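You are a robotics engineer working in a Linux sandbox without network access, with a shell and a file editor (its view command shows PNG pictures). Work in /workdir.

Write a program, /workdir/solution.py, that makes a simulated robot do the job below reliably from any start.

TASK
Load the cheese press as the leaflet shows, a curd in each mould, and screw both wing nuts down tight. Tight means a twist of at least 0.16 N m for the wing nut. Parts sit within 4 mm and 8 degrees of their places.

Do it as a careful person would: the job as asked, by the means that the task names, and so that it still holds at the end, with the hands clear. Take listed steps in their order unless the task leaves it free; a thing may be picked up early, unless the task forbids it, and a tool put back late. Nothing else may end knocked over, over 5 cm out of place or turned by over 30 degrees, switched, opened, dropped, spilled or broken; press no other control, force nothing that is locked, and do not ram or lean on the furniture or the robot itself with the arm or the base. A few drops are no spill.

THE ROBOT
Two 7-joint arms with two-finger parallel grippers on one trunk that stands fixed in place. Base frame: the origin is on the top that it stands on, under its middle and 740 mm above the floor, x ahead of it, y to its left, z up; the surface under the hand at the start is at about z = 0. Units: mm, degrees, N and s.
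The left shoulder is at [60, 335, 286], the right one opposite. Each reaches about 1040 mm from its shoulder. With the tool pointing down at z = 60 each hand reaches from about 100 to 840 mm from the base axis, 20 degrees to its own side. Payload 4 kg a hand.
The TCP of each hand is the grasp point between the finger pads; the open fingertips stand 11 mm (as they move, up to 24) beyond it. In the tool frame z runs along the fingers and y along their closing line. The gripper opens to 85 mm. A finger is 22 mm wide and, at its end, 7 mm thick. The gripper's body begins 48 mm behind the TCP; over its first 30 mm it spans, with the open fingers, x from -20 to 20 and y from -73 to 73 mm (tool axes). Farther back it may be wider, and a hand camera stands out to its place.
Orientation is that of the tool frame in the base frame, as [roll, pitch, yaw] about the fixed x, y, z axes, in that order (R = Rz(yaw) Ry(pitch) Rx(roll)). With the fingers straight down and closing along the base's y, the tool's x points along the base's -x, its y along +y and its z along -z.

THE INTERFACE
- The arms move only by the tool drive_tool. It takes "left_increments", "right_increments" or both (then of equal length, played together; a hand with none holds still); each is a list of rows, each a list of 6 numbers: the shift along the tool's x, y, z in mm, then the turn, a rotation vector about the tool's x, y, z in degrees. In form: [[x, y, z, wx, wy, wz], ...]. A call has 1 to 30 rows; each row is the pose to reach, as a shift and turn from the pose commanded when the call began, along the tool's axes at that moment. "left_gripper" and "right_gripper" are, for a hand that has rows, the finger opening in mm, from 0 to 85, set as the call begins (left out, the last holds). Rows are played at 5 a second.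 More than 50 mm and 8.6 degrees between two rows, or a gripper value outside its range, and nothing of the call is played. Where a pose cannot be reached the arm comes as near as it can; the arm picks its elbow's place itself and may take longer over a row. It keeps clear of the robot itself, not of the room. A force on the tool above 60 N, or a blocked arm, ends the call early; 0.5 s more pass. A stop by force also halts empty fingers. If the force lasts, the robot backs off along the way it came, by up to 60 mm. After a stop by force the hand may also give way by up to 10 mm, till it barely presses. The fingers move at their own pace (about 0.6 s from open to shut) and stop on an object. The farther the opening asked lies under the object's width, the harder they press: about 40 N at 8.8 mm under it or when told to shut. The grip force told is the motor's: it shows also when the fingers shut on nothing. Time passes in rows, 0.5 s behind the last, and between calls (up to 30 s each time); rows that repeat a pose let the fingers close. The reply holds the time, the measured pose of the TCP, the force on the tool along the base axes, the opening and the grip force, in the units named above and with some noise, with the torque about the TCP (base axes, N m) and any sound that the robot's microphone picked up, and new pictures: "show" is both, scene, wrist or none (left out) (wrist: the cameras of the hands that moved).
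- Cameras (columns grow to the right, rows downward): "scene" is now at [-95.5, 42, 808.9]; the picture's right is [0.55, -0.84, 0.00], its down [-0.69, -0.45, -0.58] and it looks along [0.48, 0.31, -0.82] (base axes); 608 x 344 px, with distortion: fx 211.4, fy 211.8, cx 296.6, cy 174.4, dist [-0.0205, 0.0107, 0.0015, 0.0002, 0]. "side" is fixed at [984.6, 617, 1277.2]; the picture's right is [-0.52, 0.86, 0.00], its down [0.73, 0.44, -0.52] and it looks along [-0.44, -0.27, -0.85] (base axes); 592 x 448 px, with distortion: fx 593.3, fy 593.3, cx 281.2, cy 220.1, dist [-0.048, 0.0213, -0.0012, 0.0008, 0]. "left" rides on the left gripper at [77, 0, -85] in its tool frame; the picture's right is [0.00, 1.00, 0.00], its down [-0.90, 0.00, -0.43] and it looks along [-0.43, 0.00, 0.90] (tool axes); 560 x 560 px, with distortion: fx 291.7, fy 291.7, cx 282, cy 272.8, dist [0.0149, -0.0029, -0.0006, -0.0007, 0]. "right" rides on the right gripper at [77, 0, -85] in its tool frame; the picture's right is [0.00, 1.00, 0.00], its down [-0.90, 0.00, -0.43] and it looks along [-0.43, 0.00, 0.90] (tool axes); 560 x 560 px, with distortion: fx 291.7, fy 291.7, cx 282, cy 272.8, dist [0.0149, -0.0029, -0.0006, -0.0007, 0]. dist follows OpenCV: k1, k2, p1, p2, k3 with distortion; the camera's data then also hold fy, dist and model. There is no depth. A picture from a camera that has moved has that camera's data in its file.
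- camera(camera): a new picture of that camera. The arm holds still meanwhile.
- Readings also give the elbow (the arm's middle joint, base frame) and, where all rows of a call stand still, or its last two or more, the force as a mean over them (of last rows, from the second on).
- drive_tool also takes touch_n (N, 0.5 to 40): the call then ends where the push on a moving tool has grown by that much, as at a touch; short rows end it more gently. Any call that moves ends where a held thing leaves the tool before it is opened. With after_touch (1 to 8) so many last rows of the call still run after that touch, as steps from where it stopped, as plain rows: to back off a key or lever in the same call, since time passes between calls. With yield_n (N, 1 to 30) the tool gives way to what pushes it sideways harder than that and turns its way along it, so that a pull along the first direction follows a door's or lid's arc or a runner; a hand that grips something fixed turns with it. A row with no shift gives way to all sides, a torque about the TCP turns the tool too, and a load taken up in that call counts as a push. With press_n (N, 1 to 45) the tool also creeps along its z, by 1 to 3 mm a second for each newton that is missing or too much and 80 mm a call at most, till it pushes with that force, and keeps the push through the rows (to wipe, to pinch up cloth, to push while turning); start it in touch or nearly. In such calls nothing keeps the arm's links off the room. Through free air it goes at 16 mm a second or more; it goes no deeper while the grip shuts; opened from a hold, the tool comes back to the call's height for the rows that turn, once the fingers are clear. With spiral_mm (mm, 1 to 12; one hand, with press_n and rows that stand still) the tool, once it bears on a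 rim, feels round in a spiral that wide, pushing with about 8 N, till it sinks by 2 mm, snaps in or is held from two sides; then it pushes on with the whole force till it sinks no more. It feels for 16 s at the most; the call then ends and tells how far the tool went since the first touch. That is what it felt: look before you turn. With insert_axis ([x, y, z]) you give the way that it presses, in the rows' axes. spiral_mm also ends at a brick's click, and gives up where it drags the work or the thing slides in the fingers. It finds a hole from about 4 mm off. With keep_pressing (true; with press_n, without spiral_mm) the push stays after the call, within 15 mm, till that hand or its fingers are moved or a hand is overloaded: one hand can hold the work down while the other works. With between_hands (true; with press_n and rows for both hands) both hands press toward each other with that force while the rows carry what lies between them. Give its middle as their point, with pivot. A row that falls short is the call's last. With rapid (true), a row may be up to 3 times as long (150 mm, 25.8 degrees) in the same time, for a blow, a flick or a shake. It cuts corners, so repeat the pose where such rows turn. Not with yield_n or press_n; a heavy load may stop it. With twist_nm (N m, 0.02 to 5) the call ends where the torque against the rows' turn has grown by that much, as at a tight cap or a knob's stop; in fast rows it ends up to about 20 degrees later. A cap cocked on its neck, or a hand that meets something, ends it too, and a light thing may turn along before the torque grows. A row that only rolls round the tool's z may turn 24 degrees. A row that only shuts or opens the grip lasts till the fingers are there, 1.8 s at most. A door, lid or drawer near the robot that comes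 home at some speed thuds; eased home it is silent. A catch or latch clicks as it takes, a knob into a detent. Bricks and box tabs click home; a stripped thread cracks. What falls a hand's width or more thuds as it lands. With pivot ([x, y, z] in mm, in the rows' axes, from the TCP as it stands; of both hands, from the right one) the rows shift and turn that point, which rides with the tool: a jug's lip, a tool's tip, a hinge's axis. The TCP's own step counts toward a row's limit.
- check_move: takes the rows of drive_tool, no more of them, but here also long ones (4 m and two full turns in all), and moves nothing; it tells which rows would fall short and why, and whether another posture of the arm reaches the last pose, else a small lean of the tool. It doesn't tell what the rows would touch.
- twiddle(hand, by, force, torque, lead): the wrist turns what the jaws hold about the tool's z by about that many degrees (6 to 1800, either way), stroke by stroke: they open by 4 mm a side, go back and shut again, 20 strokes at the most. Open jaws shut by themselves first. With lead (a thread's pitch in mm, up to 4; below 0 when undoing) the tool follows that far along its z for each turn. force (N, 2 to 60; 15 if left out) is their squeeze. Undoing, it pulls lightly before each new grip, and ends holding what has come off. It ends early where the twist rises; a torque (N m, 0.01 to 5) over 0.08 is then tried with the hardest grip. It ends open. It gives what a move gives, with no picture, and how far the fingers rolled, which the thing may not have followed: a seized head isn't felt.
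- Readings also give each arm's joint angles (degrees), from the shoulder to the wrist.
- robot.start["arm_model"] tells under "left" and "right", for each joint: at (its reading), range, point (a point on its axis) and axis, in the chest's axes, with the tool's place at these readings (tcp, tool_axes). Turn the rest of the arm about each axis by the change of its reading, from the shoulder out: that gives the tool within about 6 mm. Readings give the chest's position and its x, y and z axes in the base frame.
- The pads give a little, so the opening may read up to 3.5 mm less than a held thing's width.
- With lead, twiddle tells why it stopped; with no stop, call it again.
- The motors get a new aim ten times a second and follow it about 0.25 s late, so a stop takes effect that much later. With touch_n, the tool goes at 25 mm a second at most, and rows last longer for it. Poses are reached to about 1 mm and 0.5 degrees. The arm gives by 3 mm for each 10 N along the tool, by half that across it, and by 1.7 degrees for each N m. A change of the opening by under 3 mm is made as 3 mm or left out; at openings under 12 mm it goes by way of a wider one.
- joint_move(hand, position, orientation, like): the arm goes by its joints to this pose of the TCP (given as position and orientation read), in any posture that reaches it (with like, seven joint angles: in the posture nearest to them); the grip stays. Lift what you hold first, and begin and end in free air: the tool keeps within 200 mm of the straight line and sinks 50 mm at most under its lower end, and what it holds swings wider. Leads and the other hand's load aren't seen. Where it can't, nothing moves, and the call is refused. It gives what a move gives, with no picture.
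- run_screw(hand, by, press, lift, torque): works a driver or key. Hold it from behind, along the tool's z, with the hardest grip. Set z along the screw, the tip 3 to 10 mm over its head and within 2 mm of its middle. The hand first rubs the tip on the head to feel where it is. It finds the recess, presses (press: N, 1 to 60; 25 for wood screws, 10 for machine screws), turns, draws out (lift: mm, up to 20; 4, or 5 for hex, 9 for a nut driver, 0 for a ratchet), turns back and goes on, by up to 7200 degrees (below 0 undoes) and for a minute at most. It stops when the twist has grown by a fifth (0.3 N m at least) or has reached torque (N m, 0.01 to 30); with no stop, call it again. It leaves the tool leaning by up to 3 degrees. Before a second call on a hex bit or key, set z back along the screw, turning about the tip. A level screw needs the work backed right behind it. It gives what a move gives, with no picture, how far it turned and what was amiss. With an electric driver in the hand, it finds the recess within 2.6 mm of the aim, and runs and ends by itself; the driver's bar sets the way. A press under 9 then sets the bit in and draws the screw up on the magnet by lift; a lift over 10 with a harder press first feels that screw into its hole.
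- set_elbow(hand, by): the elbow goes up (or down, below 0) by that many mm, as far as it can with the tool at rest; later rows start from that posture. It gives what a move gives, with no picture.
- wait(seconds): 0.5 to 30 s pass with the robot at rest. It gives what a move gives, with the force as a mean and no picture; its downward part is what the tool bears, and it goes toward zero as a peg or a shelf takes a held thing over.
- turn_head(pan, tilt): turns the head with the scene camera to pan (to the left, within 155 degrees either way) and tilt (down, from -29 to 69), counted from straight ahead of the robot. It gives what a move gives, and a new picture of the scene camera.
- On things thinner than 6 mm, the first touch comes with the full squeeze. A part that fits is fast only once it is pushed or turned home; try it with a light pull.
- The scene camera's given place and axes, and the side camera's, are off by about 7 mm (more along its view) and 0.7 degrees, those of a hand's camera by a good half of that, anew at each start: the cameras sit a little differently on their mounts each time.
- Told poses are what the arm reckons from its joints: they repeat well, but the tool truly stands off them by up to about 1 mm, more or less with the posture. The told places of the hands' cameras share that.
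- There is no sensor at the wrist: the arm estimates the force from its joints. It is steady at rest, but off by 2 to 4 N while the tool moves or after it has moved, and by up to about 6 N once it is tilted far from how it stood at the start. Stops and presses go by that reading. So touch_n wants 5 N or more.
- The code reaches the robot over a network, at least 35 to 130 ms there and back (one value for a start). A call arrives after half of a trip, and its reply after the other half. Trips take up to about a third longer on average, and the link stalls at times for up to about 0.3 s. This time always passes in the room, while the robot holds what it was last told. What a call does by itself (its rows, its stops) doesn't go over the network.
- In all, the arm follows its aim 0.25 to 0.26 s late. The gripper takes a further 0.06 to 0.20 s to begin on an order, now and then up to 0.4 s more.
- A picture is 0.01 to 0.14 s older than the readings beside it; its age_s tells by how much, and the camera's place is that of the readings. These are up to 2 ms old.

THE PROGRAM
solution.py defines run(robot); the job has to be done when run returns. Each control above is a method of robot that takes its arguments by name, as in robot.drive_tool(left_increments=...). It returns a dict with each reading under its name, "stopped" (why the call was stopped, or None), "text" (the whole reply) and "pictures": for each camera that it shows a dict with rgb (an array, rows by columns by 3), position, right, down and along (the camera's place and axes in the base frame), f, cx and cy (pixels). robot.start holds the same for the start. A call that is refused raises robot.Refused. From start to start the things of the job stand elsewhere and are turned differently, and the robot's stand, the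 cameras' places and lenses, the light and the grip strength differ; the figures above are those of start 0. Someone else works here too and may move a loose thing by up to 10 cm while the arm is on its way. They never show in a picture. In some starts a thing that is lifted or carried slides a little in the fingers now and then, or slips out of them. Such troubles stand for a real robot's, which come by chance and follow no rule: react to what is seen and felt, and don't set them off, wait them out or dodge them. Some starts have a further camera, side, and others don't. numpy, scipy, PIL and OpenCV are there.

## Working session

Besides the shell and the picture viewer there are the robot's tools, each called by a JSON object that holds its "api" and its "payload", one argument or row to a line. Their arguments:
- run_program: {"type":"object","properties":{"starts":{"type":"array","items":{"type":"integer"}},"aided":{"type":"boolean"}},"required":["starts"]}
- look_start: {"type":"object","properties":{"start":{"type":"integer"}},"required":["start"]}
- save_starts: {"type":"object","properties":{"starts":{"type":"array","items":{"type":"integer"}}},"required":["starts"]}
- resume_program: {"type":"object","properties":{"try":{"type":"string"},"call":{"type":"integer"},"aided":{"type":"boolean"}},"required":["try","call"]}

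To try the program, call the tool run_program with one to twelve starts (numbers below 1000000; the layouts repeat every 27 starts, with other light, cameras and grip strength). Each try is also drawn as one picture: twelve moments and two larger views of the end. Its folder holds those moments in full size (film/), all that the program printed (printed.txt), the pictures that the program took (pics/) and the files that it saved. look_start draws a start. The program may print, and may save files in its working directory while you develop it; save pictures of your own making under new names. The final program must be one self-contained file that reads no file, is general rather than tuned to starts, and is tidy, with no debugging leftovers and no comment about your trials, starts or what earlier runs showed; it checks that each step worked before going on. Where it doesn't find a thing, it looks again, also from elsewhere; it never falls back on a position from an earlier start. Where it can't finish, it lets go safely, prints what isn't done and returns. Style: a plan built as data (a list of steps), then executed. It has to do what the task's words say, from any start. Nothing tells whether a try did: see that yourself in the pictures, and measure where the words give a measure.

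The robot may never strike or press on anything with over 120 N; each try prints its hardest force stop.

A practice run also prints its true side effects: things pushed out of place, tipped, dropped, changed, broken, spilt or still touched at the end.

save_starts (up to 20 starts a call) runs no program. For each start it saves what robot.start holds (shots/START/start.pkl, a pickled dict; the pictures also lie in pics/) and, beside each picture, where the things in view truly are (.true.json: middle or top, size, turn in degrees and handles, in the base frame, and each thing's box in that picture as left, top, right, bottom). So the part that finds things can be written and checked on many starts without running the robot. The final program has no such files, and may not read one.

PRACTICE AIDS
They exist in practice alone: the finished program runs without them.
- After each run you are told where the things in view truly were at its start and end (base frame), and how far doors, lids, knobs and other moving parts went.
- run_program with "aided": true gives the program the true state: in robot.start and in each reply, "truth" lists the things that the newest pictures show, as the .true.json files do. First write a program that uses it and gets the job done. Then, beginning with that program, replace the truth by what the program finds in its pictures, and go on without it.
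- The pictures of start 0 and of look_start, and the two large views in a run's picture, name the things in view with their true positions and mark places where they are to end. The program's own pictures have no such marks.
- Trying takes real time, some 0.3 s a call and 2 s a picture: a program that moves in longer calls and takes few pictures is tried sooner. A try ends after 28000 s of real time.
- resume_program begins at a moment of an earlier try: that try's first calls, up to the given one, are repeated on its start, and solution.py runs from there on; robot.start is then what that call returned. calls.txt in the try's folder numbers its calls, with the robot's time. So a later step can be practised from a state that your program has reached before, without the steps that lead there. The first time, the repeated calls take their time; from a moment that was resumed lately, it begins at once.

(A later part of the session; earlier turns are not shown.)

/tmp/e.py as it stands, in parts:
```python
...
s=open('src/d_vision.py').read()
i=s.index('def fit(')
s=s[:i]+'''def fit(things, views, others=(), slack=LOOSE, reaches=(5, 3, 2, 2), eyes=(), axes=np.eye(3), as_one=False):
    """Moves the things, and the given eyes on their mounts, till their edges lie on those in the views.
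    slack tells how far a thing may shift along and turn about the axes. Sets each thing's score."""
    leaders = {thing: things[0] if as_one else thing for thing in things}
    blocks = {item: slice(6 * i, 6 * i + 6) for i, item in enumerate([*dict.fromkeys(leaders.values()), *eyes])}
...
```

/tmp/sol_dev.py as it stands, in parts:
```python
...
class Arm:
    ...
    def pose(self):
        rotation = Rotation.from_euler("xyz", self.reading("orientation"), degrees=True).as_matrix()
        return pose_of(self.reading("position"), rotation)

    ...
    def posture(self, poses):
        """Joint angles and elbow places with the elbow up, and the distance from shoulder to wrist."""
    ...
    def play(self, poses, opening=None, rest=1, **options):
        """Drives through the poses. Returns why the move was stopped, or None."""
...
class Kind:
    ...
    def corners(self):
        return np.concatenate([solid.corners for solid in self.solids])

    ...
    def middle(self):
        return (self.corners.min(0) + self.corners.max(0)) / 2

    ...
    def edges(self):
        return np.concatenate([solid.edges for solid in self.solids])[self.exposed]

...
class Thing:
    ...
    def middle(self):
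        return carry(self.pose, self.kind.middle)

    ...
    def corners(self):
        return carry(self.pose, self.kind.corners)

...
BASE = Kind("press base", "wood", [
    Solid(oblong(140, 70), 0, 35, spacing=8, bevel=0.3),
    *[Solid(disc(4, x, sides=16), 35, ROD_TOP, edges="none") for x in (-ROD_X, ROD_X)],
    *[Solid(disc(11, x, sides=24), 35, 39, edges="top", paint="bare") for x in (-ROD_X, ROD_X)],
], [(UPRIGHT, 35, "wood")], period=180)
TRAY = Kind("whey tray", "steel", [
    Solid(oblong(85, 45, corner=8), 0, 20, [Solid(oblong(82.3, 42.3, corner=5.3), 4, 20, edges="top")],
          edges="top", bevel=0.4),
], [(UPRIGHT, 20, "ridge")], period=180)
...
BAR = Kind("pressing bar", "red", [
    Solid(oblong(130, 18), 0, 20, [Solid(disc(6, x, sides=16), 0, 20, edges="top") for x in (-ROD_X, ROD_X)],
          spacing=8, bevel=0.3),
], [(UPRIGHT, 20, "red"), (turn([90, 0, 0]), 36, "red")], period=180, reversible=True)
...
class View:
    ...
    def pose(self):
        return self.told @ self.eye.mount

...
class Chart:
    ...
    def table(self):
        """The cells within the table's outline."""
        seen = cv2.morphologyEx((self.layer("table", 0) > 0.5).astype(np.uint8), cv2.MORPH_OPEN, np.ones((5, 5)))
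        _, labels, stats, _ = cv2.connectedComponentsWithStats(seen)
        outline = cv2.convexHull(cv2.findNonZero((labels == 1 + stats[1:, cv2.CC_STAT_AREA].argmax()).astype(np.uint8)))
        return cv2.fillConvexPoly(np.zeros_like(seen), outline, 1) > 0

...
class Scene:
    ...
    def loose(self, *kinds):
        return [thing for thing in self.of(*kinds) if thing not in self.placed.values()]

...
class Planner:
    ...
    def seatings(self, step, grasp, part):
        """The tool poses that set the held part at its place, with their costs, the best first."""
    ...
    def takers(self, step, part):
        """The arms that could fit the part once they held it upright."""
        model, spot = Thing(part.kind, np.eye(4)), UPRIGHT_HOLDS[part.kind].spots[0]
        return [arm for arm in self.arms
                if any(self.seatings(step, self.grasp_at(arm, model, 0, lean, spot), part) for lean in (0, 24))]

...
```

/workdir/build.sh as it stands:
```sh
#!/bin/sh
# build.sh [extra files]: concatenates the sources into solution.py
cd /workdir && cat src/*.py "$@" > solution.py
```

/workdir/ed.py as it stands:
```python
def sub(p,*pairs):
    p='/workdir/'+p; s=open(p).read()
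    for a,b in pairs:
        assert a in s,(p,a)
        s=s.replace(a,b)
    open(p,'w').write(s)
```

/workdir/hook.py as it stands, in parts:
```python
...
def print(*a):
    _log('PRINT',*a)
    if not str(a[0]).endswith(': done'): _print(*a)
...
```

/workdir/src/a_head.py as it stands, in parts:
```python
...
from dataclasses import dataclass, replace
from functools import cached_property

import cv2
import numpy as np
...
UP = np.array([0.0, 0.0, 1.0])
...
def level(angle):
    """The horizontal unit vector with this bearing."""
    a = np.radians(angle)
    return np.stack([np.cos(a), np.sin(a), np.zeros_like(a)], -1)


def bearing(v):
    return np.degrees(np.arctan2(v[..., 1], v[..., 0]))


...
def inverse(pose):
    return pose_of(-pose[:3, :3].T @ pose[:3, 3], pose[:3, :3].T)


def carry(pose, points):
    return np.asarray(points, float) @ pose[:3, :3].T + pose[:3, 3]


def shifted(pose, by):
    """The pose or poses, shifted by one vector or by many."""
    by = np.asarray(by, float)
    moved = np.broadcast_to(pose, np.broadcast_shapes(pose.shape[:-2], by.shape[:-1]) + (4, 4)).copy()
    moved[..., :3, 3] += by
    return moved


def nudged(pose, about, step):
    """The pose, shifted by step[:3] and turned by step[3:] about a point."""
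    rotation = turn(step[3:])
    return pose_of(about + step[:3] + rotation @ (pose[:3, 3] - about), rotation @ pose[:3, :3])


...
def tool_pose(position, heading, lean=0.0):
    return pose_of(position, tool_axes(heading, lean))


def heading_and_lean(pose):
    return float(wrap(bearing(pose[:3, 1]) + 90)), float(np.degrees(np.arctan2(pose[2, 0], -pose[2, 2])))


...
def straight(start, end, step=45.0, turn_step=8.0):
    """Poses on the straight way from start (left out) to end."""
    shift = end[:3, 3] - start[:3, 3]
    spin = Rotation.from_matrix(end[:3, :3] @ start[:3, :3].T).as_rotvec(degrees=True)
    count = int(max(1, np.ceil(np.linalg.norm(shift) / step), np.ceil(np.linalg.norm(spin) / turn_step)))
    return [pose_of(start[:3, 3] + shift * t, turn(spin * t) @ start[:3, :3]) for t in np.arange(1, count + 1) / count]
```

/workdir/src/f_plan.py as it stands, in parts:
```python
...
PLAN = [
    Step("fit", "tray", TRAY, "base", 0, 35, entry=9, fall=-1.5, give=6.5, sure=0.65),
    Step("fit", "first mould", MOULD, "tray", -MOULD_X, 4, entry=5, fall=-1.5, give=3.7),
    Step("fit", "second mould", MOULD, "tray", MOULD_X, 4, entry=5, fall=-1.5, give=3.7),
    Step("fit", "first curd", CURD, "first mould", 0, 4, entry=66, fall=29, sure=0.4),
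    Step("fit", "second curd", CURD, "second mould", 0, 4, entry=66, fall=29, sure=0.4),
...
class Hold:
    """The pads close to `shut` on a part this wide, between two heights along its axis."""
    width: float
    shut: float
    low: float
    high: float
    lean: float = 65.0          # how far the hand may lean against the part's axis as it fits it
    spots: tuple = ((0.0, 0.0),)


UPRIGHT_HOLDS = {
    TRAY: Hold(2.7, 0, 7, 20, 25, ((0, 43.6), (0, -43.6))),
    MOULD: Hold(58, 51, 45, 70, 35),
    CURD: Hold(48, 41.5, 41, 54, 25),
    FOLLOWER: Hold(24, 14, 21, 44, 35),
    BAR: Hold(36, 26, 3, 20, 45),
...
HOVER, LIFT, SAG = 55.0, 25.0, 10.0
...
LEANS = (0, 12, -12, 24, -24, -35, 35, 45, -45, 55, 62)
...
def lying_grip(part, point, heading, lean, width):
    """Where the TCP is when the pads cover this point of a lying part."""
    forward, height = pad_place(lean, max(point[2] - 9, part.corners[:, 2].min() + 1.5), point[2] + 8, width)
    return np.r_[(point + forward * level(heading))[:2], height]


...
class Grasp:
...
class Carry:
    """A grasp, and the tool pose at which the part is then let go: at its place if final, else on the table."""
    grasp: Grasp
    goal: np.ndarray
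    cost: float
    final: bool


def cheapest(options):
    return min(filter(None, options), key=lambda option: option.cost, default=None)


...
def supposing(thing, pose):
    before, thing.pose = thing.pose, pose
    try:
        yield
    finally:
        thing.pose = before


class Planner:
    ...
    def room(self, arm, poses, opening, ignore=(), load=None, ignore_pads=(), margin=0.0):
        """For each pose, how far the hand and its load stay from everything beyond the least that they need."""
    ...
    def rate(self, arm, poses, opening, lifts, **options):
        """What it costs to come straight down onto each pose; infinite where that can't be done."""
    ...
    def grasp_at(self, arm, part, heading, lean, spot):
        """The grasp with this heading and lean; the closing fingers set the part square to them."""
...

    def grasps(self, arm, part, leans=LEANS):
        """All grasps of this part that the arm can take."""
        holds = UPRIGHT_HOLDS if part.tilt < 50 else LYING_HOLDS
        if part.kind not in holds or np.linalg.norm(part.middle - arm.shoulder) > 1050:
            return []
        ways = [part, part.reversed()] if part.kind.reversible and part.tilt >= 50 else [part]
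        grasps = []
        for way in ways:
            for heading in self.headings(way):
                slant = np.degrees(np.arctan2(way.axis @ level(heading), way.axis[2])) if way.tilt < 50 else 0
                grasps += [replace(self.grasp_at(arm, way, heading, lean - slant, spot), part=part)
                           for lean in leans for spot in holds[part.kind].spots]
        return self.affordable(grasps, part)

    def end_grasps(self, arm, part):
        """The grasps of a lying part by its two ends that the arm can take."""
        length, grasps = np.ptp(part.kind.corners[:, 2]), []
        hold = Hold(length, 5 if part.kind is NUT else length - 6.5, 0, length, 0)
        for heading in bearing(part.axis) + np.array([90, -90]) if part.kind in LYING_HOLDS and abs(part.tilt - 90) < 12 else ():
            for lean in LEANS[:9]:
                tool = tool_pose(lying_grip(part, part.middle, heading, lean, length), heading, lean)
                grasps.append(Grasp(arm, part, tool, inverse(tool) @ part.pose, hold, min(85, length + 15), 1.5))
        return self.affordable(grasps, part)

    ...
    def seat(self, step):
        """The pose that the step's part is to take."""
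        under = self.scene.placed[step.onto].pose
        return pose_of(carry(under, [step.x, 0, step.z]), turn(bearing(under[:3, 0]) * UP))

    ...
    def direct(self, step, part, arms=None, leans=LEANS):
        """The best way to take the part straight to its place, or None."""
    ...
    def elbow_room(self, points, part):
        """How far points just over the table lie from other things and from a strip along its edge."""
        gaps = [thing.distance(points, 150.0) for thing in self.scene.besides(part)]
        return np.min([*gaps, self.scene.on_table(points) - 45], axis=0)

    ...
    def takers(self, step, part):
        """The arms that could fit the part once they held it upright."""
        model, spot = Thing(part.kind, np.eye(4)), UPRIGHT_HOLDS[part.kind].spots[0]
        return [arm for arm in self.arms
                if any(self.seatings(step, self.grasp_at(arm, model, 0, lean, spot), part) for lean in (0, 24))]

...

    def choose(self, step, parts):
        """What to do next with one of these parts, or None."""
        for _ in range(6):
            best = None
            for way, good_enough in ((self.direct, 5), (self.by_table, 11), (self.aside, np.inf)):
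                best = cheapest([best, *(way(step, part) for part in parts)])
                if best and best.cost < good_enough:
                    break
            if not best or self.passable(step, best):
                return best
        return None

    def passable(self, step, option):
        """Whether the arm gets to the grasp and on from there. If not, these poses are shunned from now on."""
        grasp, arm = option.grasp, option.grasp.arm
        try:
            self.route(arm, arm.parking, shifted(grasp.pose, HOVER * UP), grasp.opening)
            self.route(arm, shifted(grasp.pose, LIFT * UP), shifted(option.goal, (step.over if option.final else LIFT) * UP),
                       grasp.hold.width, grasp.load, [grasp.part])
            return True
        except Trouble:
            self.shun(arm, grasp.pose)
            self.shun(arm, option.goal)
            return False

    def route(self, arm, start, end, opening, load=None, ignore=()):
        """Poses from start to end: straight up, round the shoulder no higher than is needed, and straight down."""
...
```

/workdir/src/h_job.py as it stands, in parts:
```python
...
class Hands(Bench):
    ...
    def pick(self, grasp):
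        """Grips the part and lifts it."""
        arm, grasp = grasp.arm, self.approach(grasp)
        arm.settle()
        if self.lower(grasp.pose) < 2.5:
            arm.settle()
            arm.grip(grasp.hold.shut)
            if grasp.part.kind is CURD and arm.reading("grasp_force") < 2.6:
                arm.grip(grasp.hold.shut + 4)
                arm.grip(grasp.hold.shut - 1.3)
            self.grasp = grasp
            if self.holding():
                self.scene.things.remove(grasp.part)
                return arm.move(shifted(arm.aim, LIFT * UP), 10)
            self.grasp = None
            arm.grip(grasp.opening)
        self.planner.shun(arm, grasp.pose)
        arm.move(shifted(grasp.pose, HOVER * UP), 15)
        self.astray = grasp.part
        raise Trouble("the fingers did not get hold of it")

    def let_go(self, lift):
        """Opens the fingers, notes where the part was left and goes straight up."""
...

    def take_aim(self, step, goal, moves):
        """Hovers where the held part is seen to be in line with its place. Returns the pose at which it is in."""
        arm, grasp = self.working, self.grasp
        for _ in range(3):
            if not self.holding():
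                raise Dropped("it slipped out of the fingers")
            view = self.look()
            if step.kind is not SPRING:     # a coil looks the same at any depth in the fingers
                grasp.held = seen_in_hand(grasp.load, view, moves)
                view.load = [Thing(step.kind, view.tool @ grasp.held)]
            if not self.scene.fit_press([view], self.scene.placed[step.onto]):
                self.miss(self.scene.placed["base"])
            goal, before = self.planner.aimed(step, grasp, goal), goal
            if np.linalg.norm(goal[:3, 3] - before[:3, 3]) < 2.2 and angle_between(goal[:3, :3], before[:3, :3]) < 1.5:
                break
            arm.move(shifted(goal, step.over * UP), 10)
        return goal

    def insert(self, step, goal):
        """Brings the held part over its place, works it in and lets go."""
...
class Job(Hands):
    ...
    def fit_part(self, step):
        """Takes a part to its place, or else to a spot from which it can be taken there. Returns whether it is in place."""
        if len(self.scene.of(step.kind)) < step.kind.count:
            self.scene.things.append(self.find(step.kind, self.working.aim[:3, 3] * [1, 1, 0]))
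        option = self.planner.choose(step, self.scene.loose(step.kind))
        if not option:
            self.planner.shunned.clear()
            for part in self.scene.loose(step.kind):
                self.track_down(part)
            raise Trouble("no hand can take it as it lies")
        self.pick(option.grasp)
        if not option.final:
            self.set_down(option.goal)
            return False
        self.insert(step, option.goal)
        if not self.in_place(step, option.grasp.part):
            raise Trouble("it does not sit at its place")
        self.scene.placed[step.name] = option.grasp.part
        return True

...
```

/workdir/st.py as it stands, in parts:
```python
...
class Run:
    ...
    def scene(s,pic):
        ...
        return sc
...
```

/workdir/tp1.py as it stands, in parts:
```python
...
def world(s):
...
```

```bash
cd /workdir && python - <<'E'
from ed import sub
sub('src/f_plan.py',
('''    """A grasp, and the tool pose at which the part is then let go: at its place if final, else on the table."""
    grasp: Grasp
    goal: np.ndarray
    cost: float
    final: bool
''','''    """A grasp, and the tool pose at which the part is then let go: at its place if final, else on the table."""
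    grasp: Grasp
    goal: np.ndarray
    cost: float
    final: bool
    dragged: bool = False
'''),
('''    def grasps(self, arm, part, leans=LEANS):
        """All grasps of this part that the arm can take."""''','''    def grasps(self, arm, part, leans=LEANS, along=0.0):
        """All grasps of this part that the arm can take, so far along it from its middle."""'''),
('''                grasps += [replace(self.grasp_at(arm, way, heading, lean - slant, spot), part=part)
                           for lean in leans for spot in holds[part.kind].spots]''',
'''                grasps += [replace(self.grasp_at(arm, way, heading, lean - slant, (along, side)), part=part)
                           for lean in leans for side in holds[part.kind].sides]'''),
('''    spots: tuple = ((0.0, 0.0),)''','''    sides: tuple = (0.0,)       # how far beside the part's axis the pads meet'''),
('''((0, 43.6), (0, -43.6))''','''(43.6, -43.6)'''),
('''model, spot = Thing(part.kind, np.eye(4)), UPRIGHT_HOLDS[part.kind].spots[0]''','''model, spot = Thing(part.kind, np.eye(4)), (0, UPRIGHT_HOLDS[part.kind].sides[0])'''),
('''            for lean in LEANS[:9]:
                tool = tool_pose(lying_grip(part, part.middle, heading, lean, length), heading, lean)
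                grasps.append(Grasp(arm, part, tool, inverse(tool) @ part.pose, hold, min(85, length + 15), 1.5))''',
'''            for lean, ahead in product(LEANS[:9], (0, -4, 4)):
                tool = tool_pose(lying_grip(part, part.middle + ahead * level(heading), heading, lean, length), heading, lean)
                grasps.append(Grasp(arm, part, tool, inverse(tool) @ part.pose, hold, min(85, length + 15), 1.5 + abs(ahead) / 4))'''),
('''    def choose(self, step, parts):''','''    def by_dragging(self, step, part):
        """The best way to draw a long part over the table by one end till it can be taken by its middle, or None."""
        ends = part.kind.corners[:, 0].max() * np.array([-0.75, -0.5, 0.5, 0.75]) if part.kind in (TRAY, BAR) else ()
        grasps = [cheapest(self.grasps(arm, part, LEANS[:7], along)) for arm in self.arms for along in ends]
        best, outline = None, carry(part.pose, part.kind.edges[:, 0]) * [1, 1, 0] + 4 * UP
        least = min(10, self.elbow_room(outline, part).min() - 1)
        for length, way, yaw in product((50, 80, 120), range(0, 360, 30), (0, -18, 18, -36, 36)):
            move, onward = nudged(np.eye(4), part.middle, np.r_[length * level(way), yaw * UP]), None
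            for grasp in sorted(filter(None, grasps), key=lambda grasp: grasp.cost):
                arm, poses = grasp.arm, np.array(straight(grasp.pose, move @ grasp.pose, 15, 4))
                swept = np.concatenate([carry(pose @ inverse(grasp.pose), outline) for pose in poses])
                if self.elbow_room(swept, part).min() > least:
                    cost = grasp.cost + length / 200 + self.rate(arm, poses, grasp.release, (0, HOVER), ignore=[part]).max()
                    with supposing(part, move @ part.pose):
                        onward = np.isfinite(cost) and self.direct(step, part, leans=(0, 24))
                    best = cheapest([best, onward and Carry(grasp, poses[-1], 4 + cost + onward.cost, False, True)])
                if onward:
                    break
        return best

    def choose(self, step, parts):'''),
('''((self.direct, 5), (self.by_table, 11), (self.aside, np.inf)):''','''((self.direct, 5), (self.by_table, 11), (self.aside, 11), (self.by_dragging, 11)):'''),
('''            self.route(arm, shifted(grasp.pose, LIFT * UP), shifted(option.goal, (step.over if option.final else LIFT) * UP),
                       grasp.hold.width, grasp.load, [grasp.part])
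''','''            if not option.dragged:
                over = shifted(option.goal, (step.over if option.final else LIFT) * UP)
                self.route(arm, shifted(grasp.pose, LIFT * UP), over, grasp.hold.width, grasp.load, [grasp.part])
'''))
sub('src/a_head.py',('from functools import cached_property\n','from functools import cached_property\nfrom itertools import product\n'))
sub('src/h_job.py',
('''"""Grips the part and lifts it."""''','''"""Grips the part."""'''),
('''                self.scene.things.remove(grasp.part)
                return arm.move(shifted(arm.aim, LIFT * UP), 10)''','''                return self.scene.things.remove(grasp.part)'''),
('''    def take_aim(self''','''    def drag(self, move):
        """Draws the held part over the table."""
        arm = self.working
        arm.play(straight(arm.aim, move @ arm.aim, 8, 2), touch_n=12)
        self.let_go(HOVER)

    def take_aim(self'''),
('''        self.pick(option.grasp)
        if not option.final:''','''        self.pick(option.grasp)
        if option.dragged:
            self.drag(option.goal @ inverse(option.grasp.pose))
            return False
        self.working.move(shifted(self.working.aim, LIFT * UP), 10)
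        if not option.final:'''))
E
cat > /tmp/b6.py <<'E'
import sys; sys.path.insert(0,'/workdir')
from tp1 import *
sc,arms,pl=world(6)
for step in PLAN[:7]:
    part=sc.loose(step.kind)[0]; part.pose=pl.seat(step); sc.placed[step.name]=part
step=PLAN[7]; part=sc.loose(BAR)[0]
for k in range(2):
    t0=time.time();o=pl.choose(step,[part]); g=o.grasp; a=g.arm
    print(time.time()-t0,a.side,g.pose[:3,3],heading_and_lean(g.pose),o.goal[:3,3],heading_and_lean(o.goal),o.cost,o.dragged,a.posture(g.pose)[0],pl.room(a,g.pose,g.opening,[part]))
    part.pose=o.goal@g.held; print(part.middle,bearing(part.pose[:3,0]))
E
python /tmp/b6.py; cat /tmp/tp1.txt | tail -n +18 | cut -c1-200; cat tp2.py
```

```text
2.8050315380096436 right [ 148.18 -456.46   27.94] (-91.0, -35.0) [ 159.29 -475.78   27.94] (-109.0, -35.0) 7.062500840885755 True [-74.35  42.82   0.   131.77 -14.75  40.21  -2.4 ] 2.52577043082486
[ 193.3 -377.    10. ] 71.0
0.12250232696533203 left [ 194.14 -374.57   27.53] (-109.0, 11.999999999999996) [318.04 -10.44 169.53] (-91.0, 11.999999999999998) 0.9776712974106079 False [76.45 64.38  0.   51.56 -7.93 54.16 36.65] 5.461802896241395
[318. -13. 152.] 88.99999999999999
17 20s/5 tr:R^96 mo:R mo:L12 cu:L cu:L fo:L fo:R ba:R-12 sp:L12 sp:L24 wa:R wa:R12 nu:R-12>R-35^77>L nu:L-24^93>L-24>R
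18 13s/1 tr:L-24>L mo:L12 mo:L-12 cu:L cu:L-12 fo:L12 fo:R ba:L sp:L sp:L12 wa:R wa:L12 nu:R-24>L nu:R>R-35>L
from tp1 import *
rng=np.random.default_rng(int(sys.argv[1]))
fits=[s for s in PLAN if s.action=='fit']
for it in range(int(sys.argv[2])):
    s=int(rng.integers(27)); sc,arms,pl=world(s); n=int(rng.choice([2,4,6,7,9,11,13]))
    if sc.missing(): continue
    for step in fits[:n]:
        p=sc.loose(step.kind)[0]; p.pose=pl.seat(step); sc.placed[step.name]=p
    step=fits[n]; part=sc.loose(step.kind)[0]; a0,a1=part.middle[:2],pl.seat(step)[:2,3]; R=step.kind.rests[rng.integers(step.kind not in(NUT,WASHER),len(step.kind.rests))][0]
    for _ in range(100):
        xy=a0+rng.uniform()*(a1-a0)+rng.normal(0,45,2); part.pose=step.kind.resting(R,*xy,rng.uniform(0,360))
        pts=carry(part.pose,part.kind.edges[:,0])
        if min(o.distance(pts).min() for o in sc.besides(part))>0 and sc.on_table(part.middle)>10: break
    gap=min((round(o.distance(pts).min()),o.kind.name) for o in sc.besides(part)); o=''; t0=time.time(); tilt=part.tilt
    for k in range(6):
        c=pl.choose(step,[part])
        if c is None: o+='FAIL'; break
        g=c.grasp; o+=g.arm.side[0].upper()+f'{heading_and_lean(g.pose)[1]:.0f}'
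        if c.final: break
        o+='>'; l=c.goal@g.held; part.pose=part.kind.resting(UPRIGHT,*carry(l,part.kind.middle)[:2],bearing(l[:3,0])) if l[2,2]>.5 else l
    if 'FAIL' in o or k>2 or tilt>135: print(s,step.kind.name,round(tilt),xy.round(),gap,o,f'{time.time()-t0:.0f}s',flush=True)
```

```bash
cd /workdir && python tp2.py 1 40; while pgrep -f "tp1.py 0" >/dev/null; do sleep 3; [ $(wc -l < /tmp/tp1.txt) -ge 27 ] && break; done; cat /tmp/tp1.txt | tail -n +20 | cut -c1-200
```

```text
12 pressing bar 90 [135. -28.] (6, 'washer') FAIL 0s
7 pressing bar 90 [ 744. -203.] (21, 'press base') FAIL 0s
19 pressing bar 90 [197. -10.] (0, 'spring') FAIL 0s
19 follower 180 [371. 261.] (23, 'press base') FAIL 3s
6 mould 180 [186. 132.] (36, 'press base') R-45>R-24>R0 5s
16 pressing bar 90 [ 201. -144.] (23, 'peg board') FAIL 0s
4 mould 180 [402. 211.] (8, 'press base') R-45>L-45>R-12 7s
17 wing nut 0 [ 344. -345.] (15, 'press base') FAIL 0s
1 follower 180 [473.  12.] (46, 'press base') FAIL 3s
25 pressing bar 90 [ 281. -116.] (45, 'washer') FAIL 0s
19 pressing bar 90 [203. -80.] (1, 'peg board') FAIL 0s
7 wing nut 180 [731.  69.] (31, 'peg board') R45>R-35>R0 4s
11 pressing bar 90 [ 786. -268.] (21, 'wing nut') FAIL 0s
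4 pressing bar 90 [ 71. -10.] (2, 'mast') FAIL 0s
5 washer 90 [ 634. -191.] (1, 'press base') FAIL 1s
4 pressing bar 90 [  97. -144.] (3, 'press base') FAIL 0s
11 follower 180 [432.  -2.] (33, 'press base') FAIL 3s
19 follower 112 [345. 297.] (7, 'press base') FAIL 0s
19 12s/2 tr:L12 mo:L-12 mo:R-12^65 cu:L-12 cu:L12 fo:R12 fo:L-12 ba:L-12 sp:L-12 sp:R12 wa:L12 wa:L nu:R-35>L nu:R-35>L
20 17s/3 tr:L12 mo:L mo:L12 cu:L cu:L fo:L fo:R ba:L sp:R12 sp:L12 wa:L wa:L nu:R-24>L nu:R^93>L-35>R
21 21s/4 tr:L^66 mo:L mo:L cu:L12 cu:L12 fo:R12 fo:R12 ba:L sp:L sp:L12 wa:R wa:L nu:R-35>L nu:R>R-45^46>L
22 17s/2 tr:R mo:R12 mo:L12 cu:L cu:L fo:L fo:R ba:R-12 sp:L sp:R wa:L12 wa:R12 nu:L-24>L nu:R-45>L
23 16s/2 tr:R mo:R12 mo:L-12 cu:R cu:L fo:L fo:L ba:R-12 sp:R sp:R-12 wa:L12 wa:R nu:R-35>L nu:R-45>R
24 23s/3 tr:R^66 mo:L12 mo:L12^73 cu:L cu:L fo:R fo:L24 ba:FAIL sp:R12 sp:R12 wa:R12 wa:R12 nu:R-12>L-35>L nu:L24^93>L-35>R
25 17s/3 tr:R^66 mo:L12 mo:R24 cu:L cu:L12 fo:L fo:R-24 ba:L12 sp:L12 sp:R wa:L wa:R12 nu:L-45>R nu:L>L-35>R
26 13s/3 tr:L^141 mo:R mo:R12 cu:R24 cu:L24 fo:R fo:R ba:R sp:R sp:R wa:R wa:R24 nu:L-45>R nu:L45^90>L
```

```bash
cd /workdir && sed -i 's/world(6)/world(int(sys.argv[1]))/' /tmp/b6.py && python /tmp/b6.py 24; cat > /tmp/n17.py <<'E'
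import sys; sys.path.insert(0,'/workdir')
from tp1 import *
sc,arms,pl=world(24); b=sc.loose(BAR)[0]; print(b.middle,bearing(b.pose[:3,0]))
sc,arms,pl=world(17)
fits=[s for s in PLAN if s.action=='fit']
for step in fits[:13]:
    part=sc.loose(step.kind)[0]; part.pose=pl.seat(step); sc.placed[step.name]=part
print(carry(inverse(sc.placed['base'].pose),[344,-345,0]))
E
python /tmp/n17.py
```

```text
[  72. -440.   10.] -15.000000000000002
[164.45 -55.4    0.  ]Traceback (most recent call last):
  File "/tmp/b6.py", line 8, in <module>
    t0=time.time();o=pl.choose(step,[part]); g=o.grasp; a=g.arm
                                               ^^^^^^^
AttributeError: 'NoneType' object has no attribute 'grasp'
```

```bash
cd /workdir && cat > /tmp/b24.py <<'E'
import sys; sys.path.insert(0,'/workdir')
from tp1 import *
sc,arms,pl=world(24)
for step in PLAN[:7]:
    part=sc.loose(step.kind)[0]; part.pose=pl.seat(step); sc.placed[step.name]=part
step=PLAN[7]; part=sc.loose(BAR)[0]
for t in sc.things:
    if t not in sc.placed.values() or t.kind is BASE: print(t.kind.name,t.middle,bearing(t.pose[:3,0]))
for a in arms:
  for al in (-97,-65,-30,0,30,65,97):
    print(a.side,al,[(np.round(heading_and_lean(g.pose)).tolist(),round(g.cost,1)) for g in pl.grasps(a,part,LEANS,al)])
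ims=[cv2.imread(f'shots/24/pics/000_{c}.png') for c in ('scene','side')]
ims=[i for i in ims if i is not None]
h=max(i.shape[0] for i in ims)
cv2.imwrite('/tmp/v.png',np.hstack([cv2.copyMakeBorder(i,0,h-i.shape[0],0,0,0) for i in ims]))
E
python /tmp/b24.py
```

```text
press base [ 276.  -171.   108.5] -92.99999999999999
pressing bar [  72. -440.   10.] -15.000000000000002
spring [ 323.   -511.     27.35] -33.0
washer [ 413. -489.    4.] 96.00000000000001
spring [ 388.   -353.     19.35] -85.0
washer [ 393. -584.    4.] 66.0
wing nut [ 102.   -195.      9.58] -53.0
wing nut [ 389.   -251.      9.58] -70.0
leaflet [ 543.   -461.    131.82] -89.99999999999999
left -97 []
left -65 []
left -30 []
left 0 []
left 30 []
left 65 []
left 97 []
right -97 []
right -65 []
right -30 []
right 0 []
right 30 [([-15.0, -35.0], np.float64(1.8)), ([-15.0, -45.0], np.float64(1.3))]
right 65 [([-15.0, -24.0], np.float64(2.1)), ([-15.0, -35.0], np.float64(0.8)), ([-15.0, -45.0], np.float64(1.3))]
right 97 [([-15.0, -24.0], np.float64(0.8)), ([-15.0, -35.0], np.float64(2.0))]
```

View /tmp/v.png

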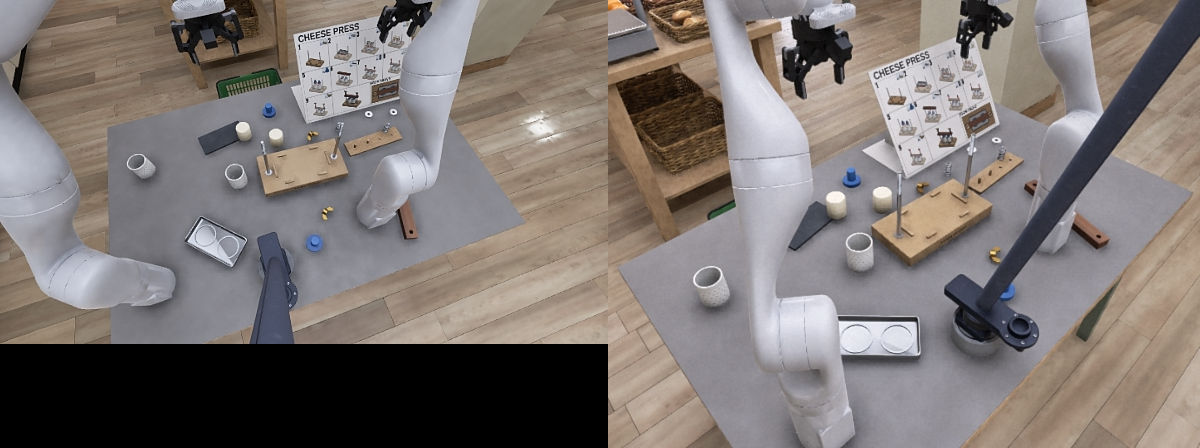

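```bash
cd /workdir && python - <<'E'
from ed import sub
sub('src/f_plan.py',('product((50, 80, 120), range','product((50, 90, 140), range'),('self.direct(step, part, leans=(0, 24))','self.direct(step, part, leans=(0, 24, -24))'))
E
python /tmp/b6.py 24;  python /tmp/b6.py 6
```

```text
2.250580310821533 right [ 148.18 -456.46   27.94] (-91.0, -35.0) [ 159.29 -475.78   27.94] (-109.0, -35.0) 7.062500840885755 True [-74.35  42.82   0.   131.77 -14.75  40.21  -2.4 ] 2.52577043082486
[ 193.3 -377.    10. ] 71.0
0.1229543685913086 left [ 194.14 -374.57   27.53] (-109.0, 11.999999999999996) [318.04 -10.44 169.53] (-91.0, 11.999999999999998) 0.9776712974106079 False [76.45 64.38  0.   51.56 -7.93 54.16 36.65] 5.461802896241395
[318. -13. 152.] 88.99999999999999Traceback (most recent call last):
  File "/tmp/b6.py", line 8, in <module>
    t0=time.time();o=pl.choose(step,[part]); g=o.grasp; a=g.arm
                                               ^^^^^^^
AttributeError: 'NoneType' object has no attribute 'grasp'
```

```bash
cd /workdir && cat > /tmp/b24.py <<'E'
import sys; sys.path.insert(0,'/workdir')
from tp1 import *
sc,arms,pl=world(24)
for step in PLAN[:7]:
    part=sc.loose(step.kind)[0]; part.pose=pl.seat(step); sc.placed[step.name]=part
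step=PLAN[7]; part=sc.loose(BAR)[0]
print([a.side for a in pl.takers(step,part)])
a=arms[1]
for lean in LEANS:
    g=pl.grasp_at(a,Thing(BAR,np.eye(4)),0,lean,(0,0)); print(lean,[round(c,1) for c,p in pl.seatings(step,g,part)],end='; ')
print()
p0=part.pose
for L in (50,90,140):
  for way in (0,-30,-60):
    part.pose=shifted(p0,L*level(way)); print(L,way,[(a.side[0],round(g.lean),round(g.cost,1)) for a in arms for g in pl.grasps(a,part)])
E
python /tmp/b24.py | sed 's/np.float64//g'
```

```text
['left', 'right']
0 [(0.1), (0.1)]; 12 [(0.1), (0.9)]; -12 [(0.3), (0.4)]; 24 [(1.5), (1.8)]; -24 []; -35 []; 35 []; 45 []; -45 []; 55 []; 62 []; 
50 0 [('r', -35, (1.3))]
50 -30 [('r', -35, (0.9))]
50 -60 [('r', -35, (1.0))]
90 0 [('r', -24, (1.6)), ('r', -35, (0.8))]
90 -30 [('r', -24, (0.8)), ('r', -35, (0.8))]
90 -60 [('r', -24, (0.8)), ('r', -35, (0.8))]
140 0 [('r', -12, (2.0)), ('r', -24, (0.4)), ('r', -35, (0.8))]
140 -30 [('r', -12, (1.1)), ('r', -24, (0.4)), ('r', -35, (2.0))]
140 -60 [('r', -12, (1.1)), ('r', -24, (0.4)), ('r', -35, (0.8)), ('r', 12, (2.0))]
```

```bash
cd /workdir && python - <<'E'
from ed import sub
sub('src/f_plan.py',('''        grasps = [cheapest(self.grasps(arm, part, LEANS[:7], along)) for arm in self.arms for along in ends]
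''','''        grasps = [cheapest(self.grasps(arm, part, LEANS[:9], along)) for arm in self.arms for along in ends]
'''),('''            move, onward = nudged(np.eye(4), part.middle, np.r_[length * level(way), yaw * UP]), None
            for grasp in sorted(filter(None, grasps), key=lambda grasp: grasp.cost):
                arm, poses = grasp.arm, np.array(straight(grasp.pose, move @ grasp.pose, 15, 4))
                swept = np.concatenate([carry(pose @ inverse(grasp.pose), outline) for pose in poses])
                if self.elbow_room(swept, part).min() > least:
                    cost = grasp.cost + length / 200 + self.rate(arm, poses, grasp.release, (0, HOVER), ignore=[part]).max()
                    with supposing(part, move @ part.pose):
                        onward = np.isfinite(cost) and self.direct(step, part, leans=(0, 24, -24))
                    best = cheapest([best, onward and Carry(grasp, poses[-1], 4 + cost + onward.cost, False, True)])
                if onward:
                    break
        return best
''','''            move, drags = nudged(np.eye(4), part.middle, np.r_[length * level(way), yaw * UP]), []
            for grasp in filter(None, grasps):
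                poses = np.array(straight(grasp.pose, move @ grasp.pose, 15, 4))
                swept = np.concatenate([carry(pose @ inverse(grasp.pose), outline) for pose in poses])
                if self.elbow_room(swept, part).min() > least:
                    cost = self.rate(grasp.arm, poses, grasp.release, (0, HOVER), ignore=[part]).max()
                    drags.append(Carry(grasp, poses[-1], 4 + grasp.cost + cost + length / 200, False, True))
            drag = cheapest(drags)
            if drag and drag.cost < (best.cost if best else np.inf):
                with supposing(part, move @ part.pose):
                    onward = [replace(grasp, cost=grasp.cost + 4) for arm in self.arms for grasp in self.grasps(arm, part)]
                    onward = cheapest([*onward, self.direct(step, part)])
                best = cheapest([best, onward and replace(drag, cost=drag.cost + onward.cost)])
        return best
'''))
E
python /tmp/b6.py 24;  python /tmp/b6.py 6
```

```text
1.3041329383850098 right [ 171.08 -466.55   28.25] (-15.0, -24.000000000000004) [ 279.27 -565.86   28.25] (-33.0, -24.000000000000004) 7.323037108326552 True [-36.03  36.67   0.   136.68  16.82  30.3    4.73] 5.792187626427126
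[ 193.24 -510.     10.  ] -33.0
0.08874964714050293 right [ 195.39 -511.4    27.53] (-33.0, -12.0) [ 276.13 -168.44  169.53] (87.0, -12.0) 1.7730496288604596 False [-48.83  32.9    0.   136.27   8.48  22.62   7.66] 5.461802896241417
[ 276. -171.  152.] 87.00000000000001
2.3501784801483154 right [ 148.18 -456.46   27.94] (-91.0, -35.0) [ 159.29 -475.78   27.94] (-109.0, -35.0) 6.771978674868703 True [-74.35  42.82   0.   131.77 -14.75  40.21  -2.4 ] 2.52577043082486
[ 193.3 -377.    10. ] 71.0
0.1200404167175293 left [ 194.14 -374.57   27.53] (-109.0, 11.999999999999996) [318.04 -10.44 169.53] (-91.0, 11.999999999999998) 0.9776712974106079 False [76.45 64.38  0.   51.56 -7.93 54.16 36.65] 5.461802896241395
[318. -13. 152.] 88.99999999999999
```

```bash
cd /workdir && ./build.sh hook.py && python -c "import solution"; (for i in $(seq 1 900); do free -m | awk 'NR==2{print $7}'; sleep 5; done > /tmp/mem.txt 2>&1 &)
```

```text
(no output)
```

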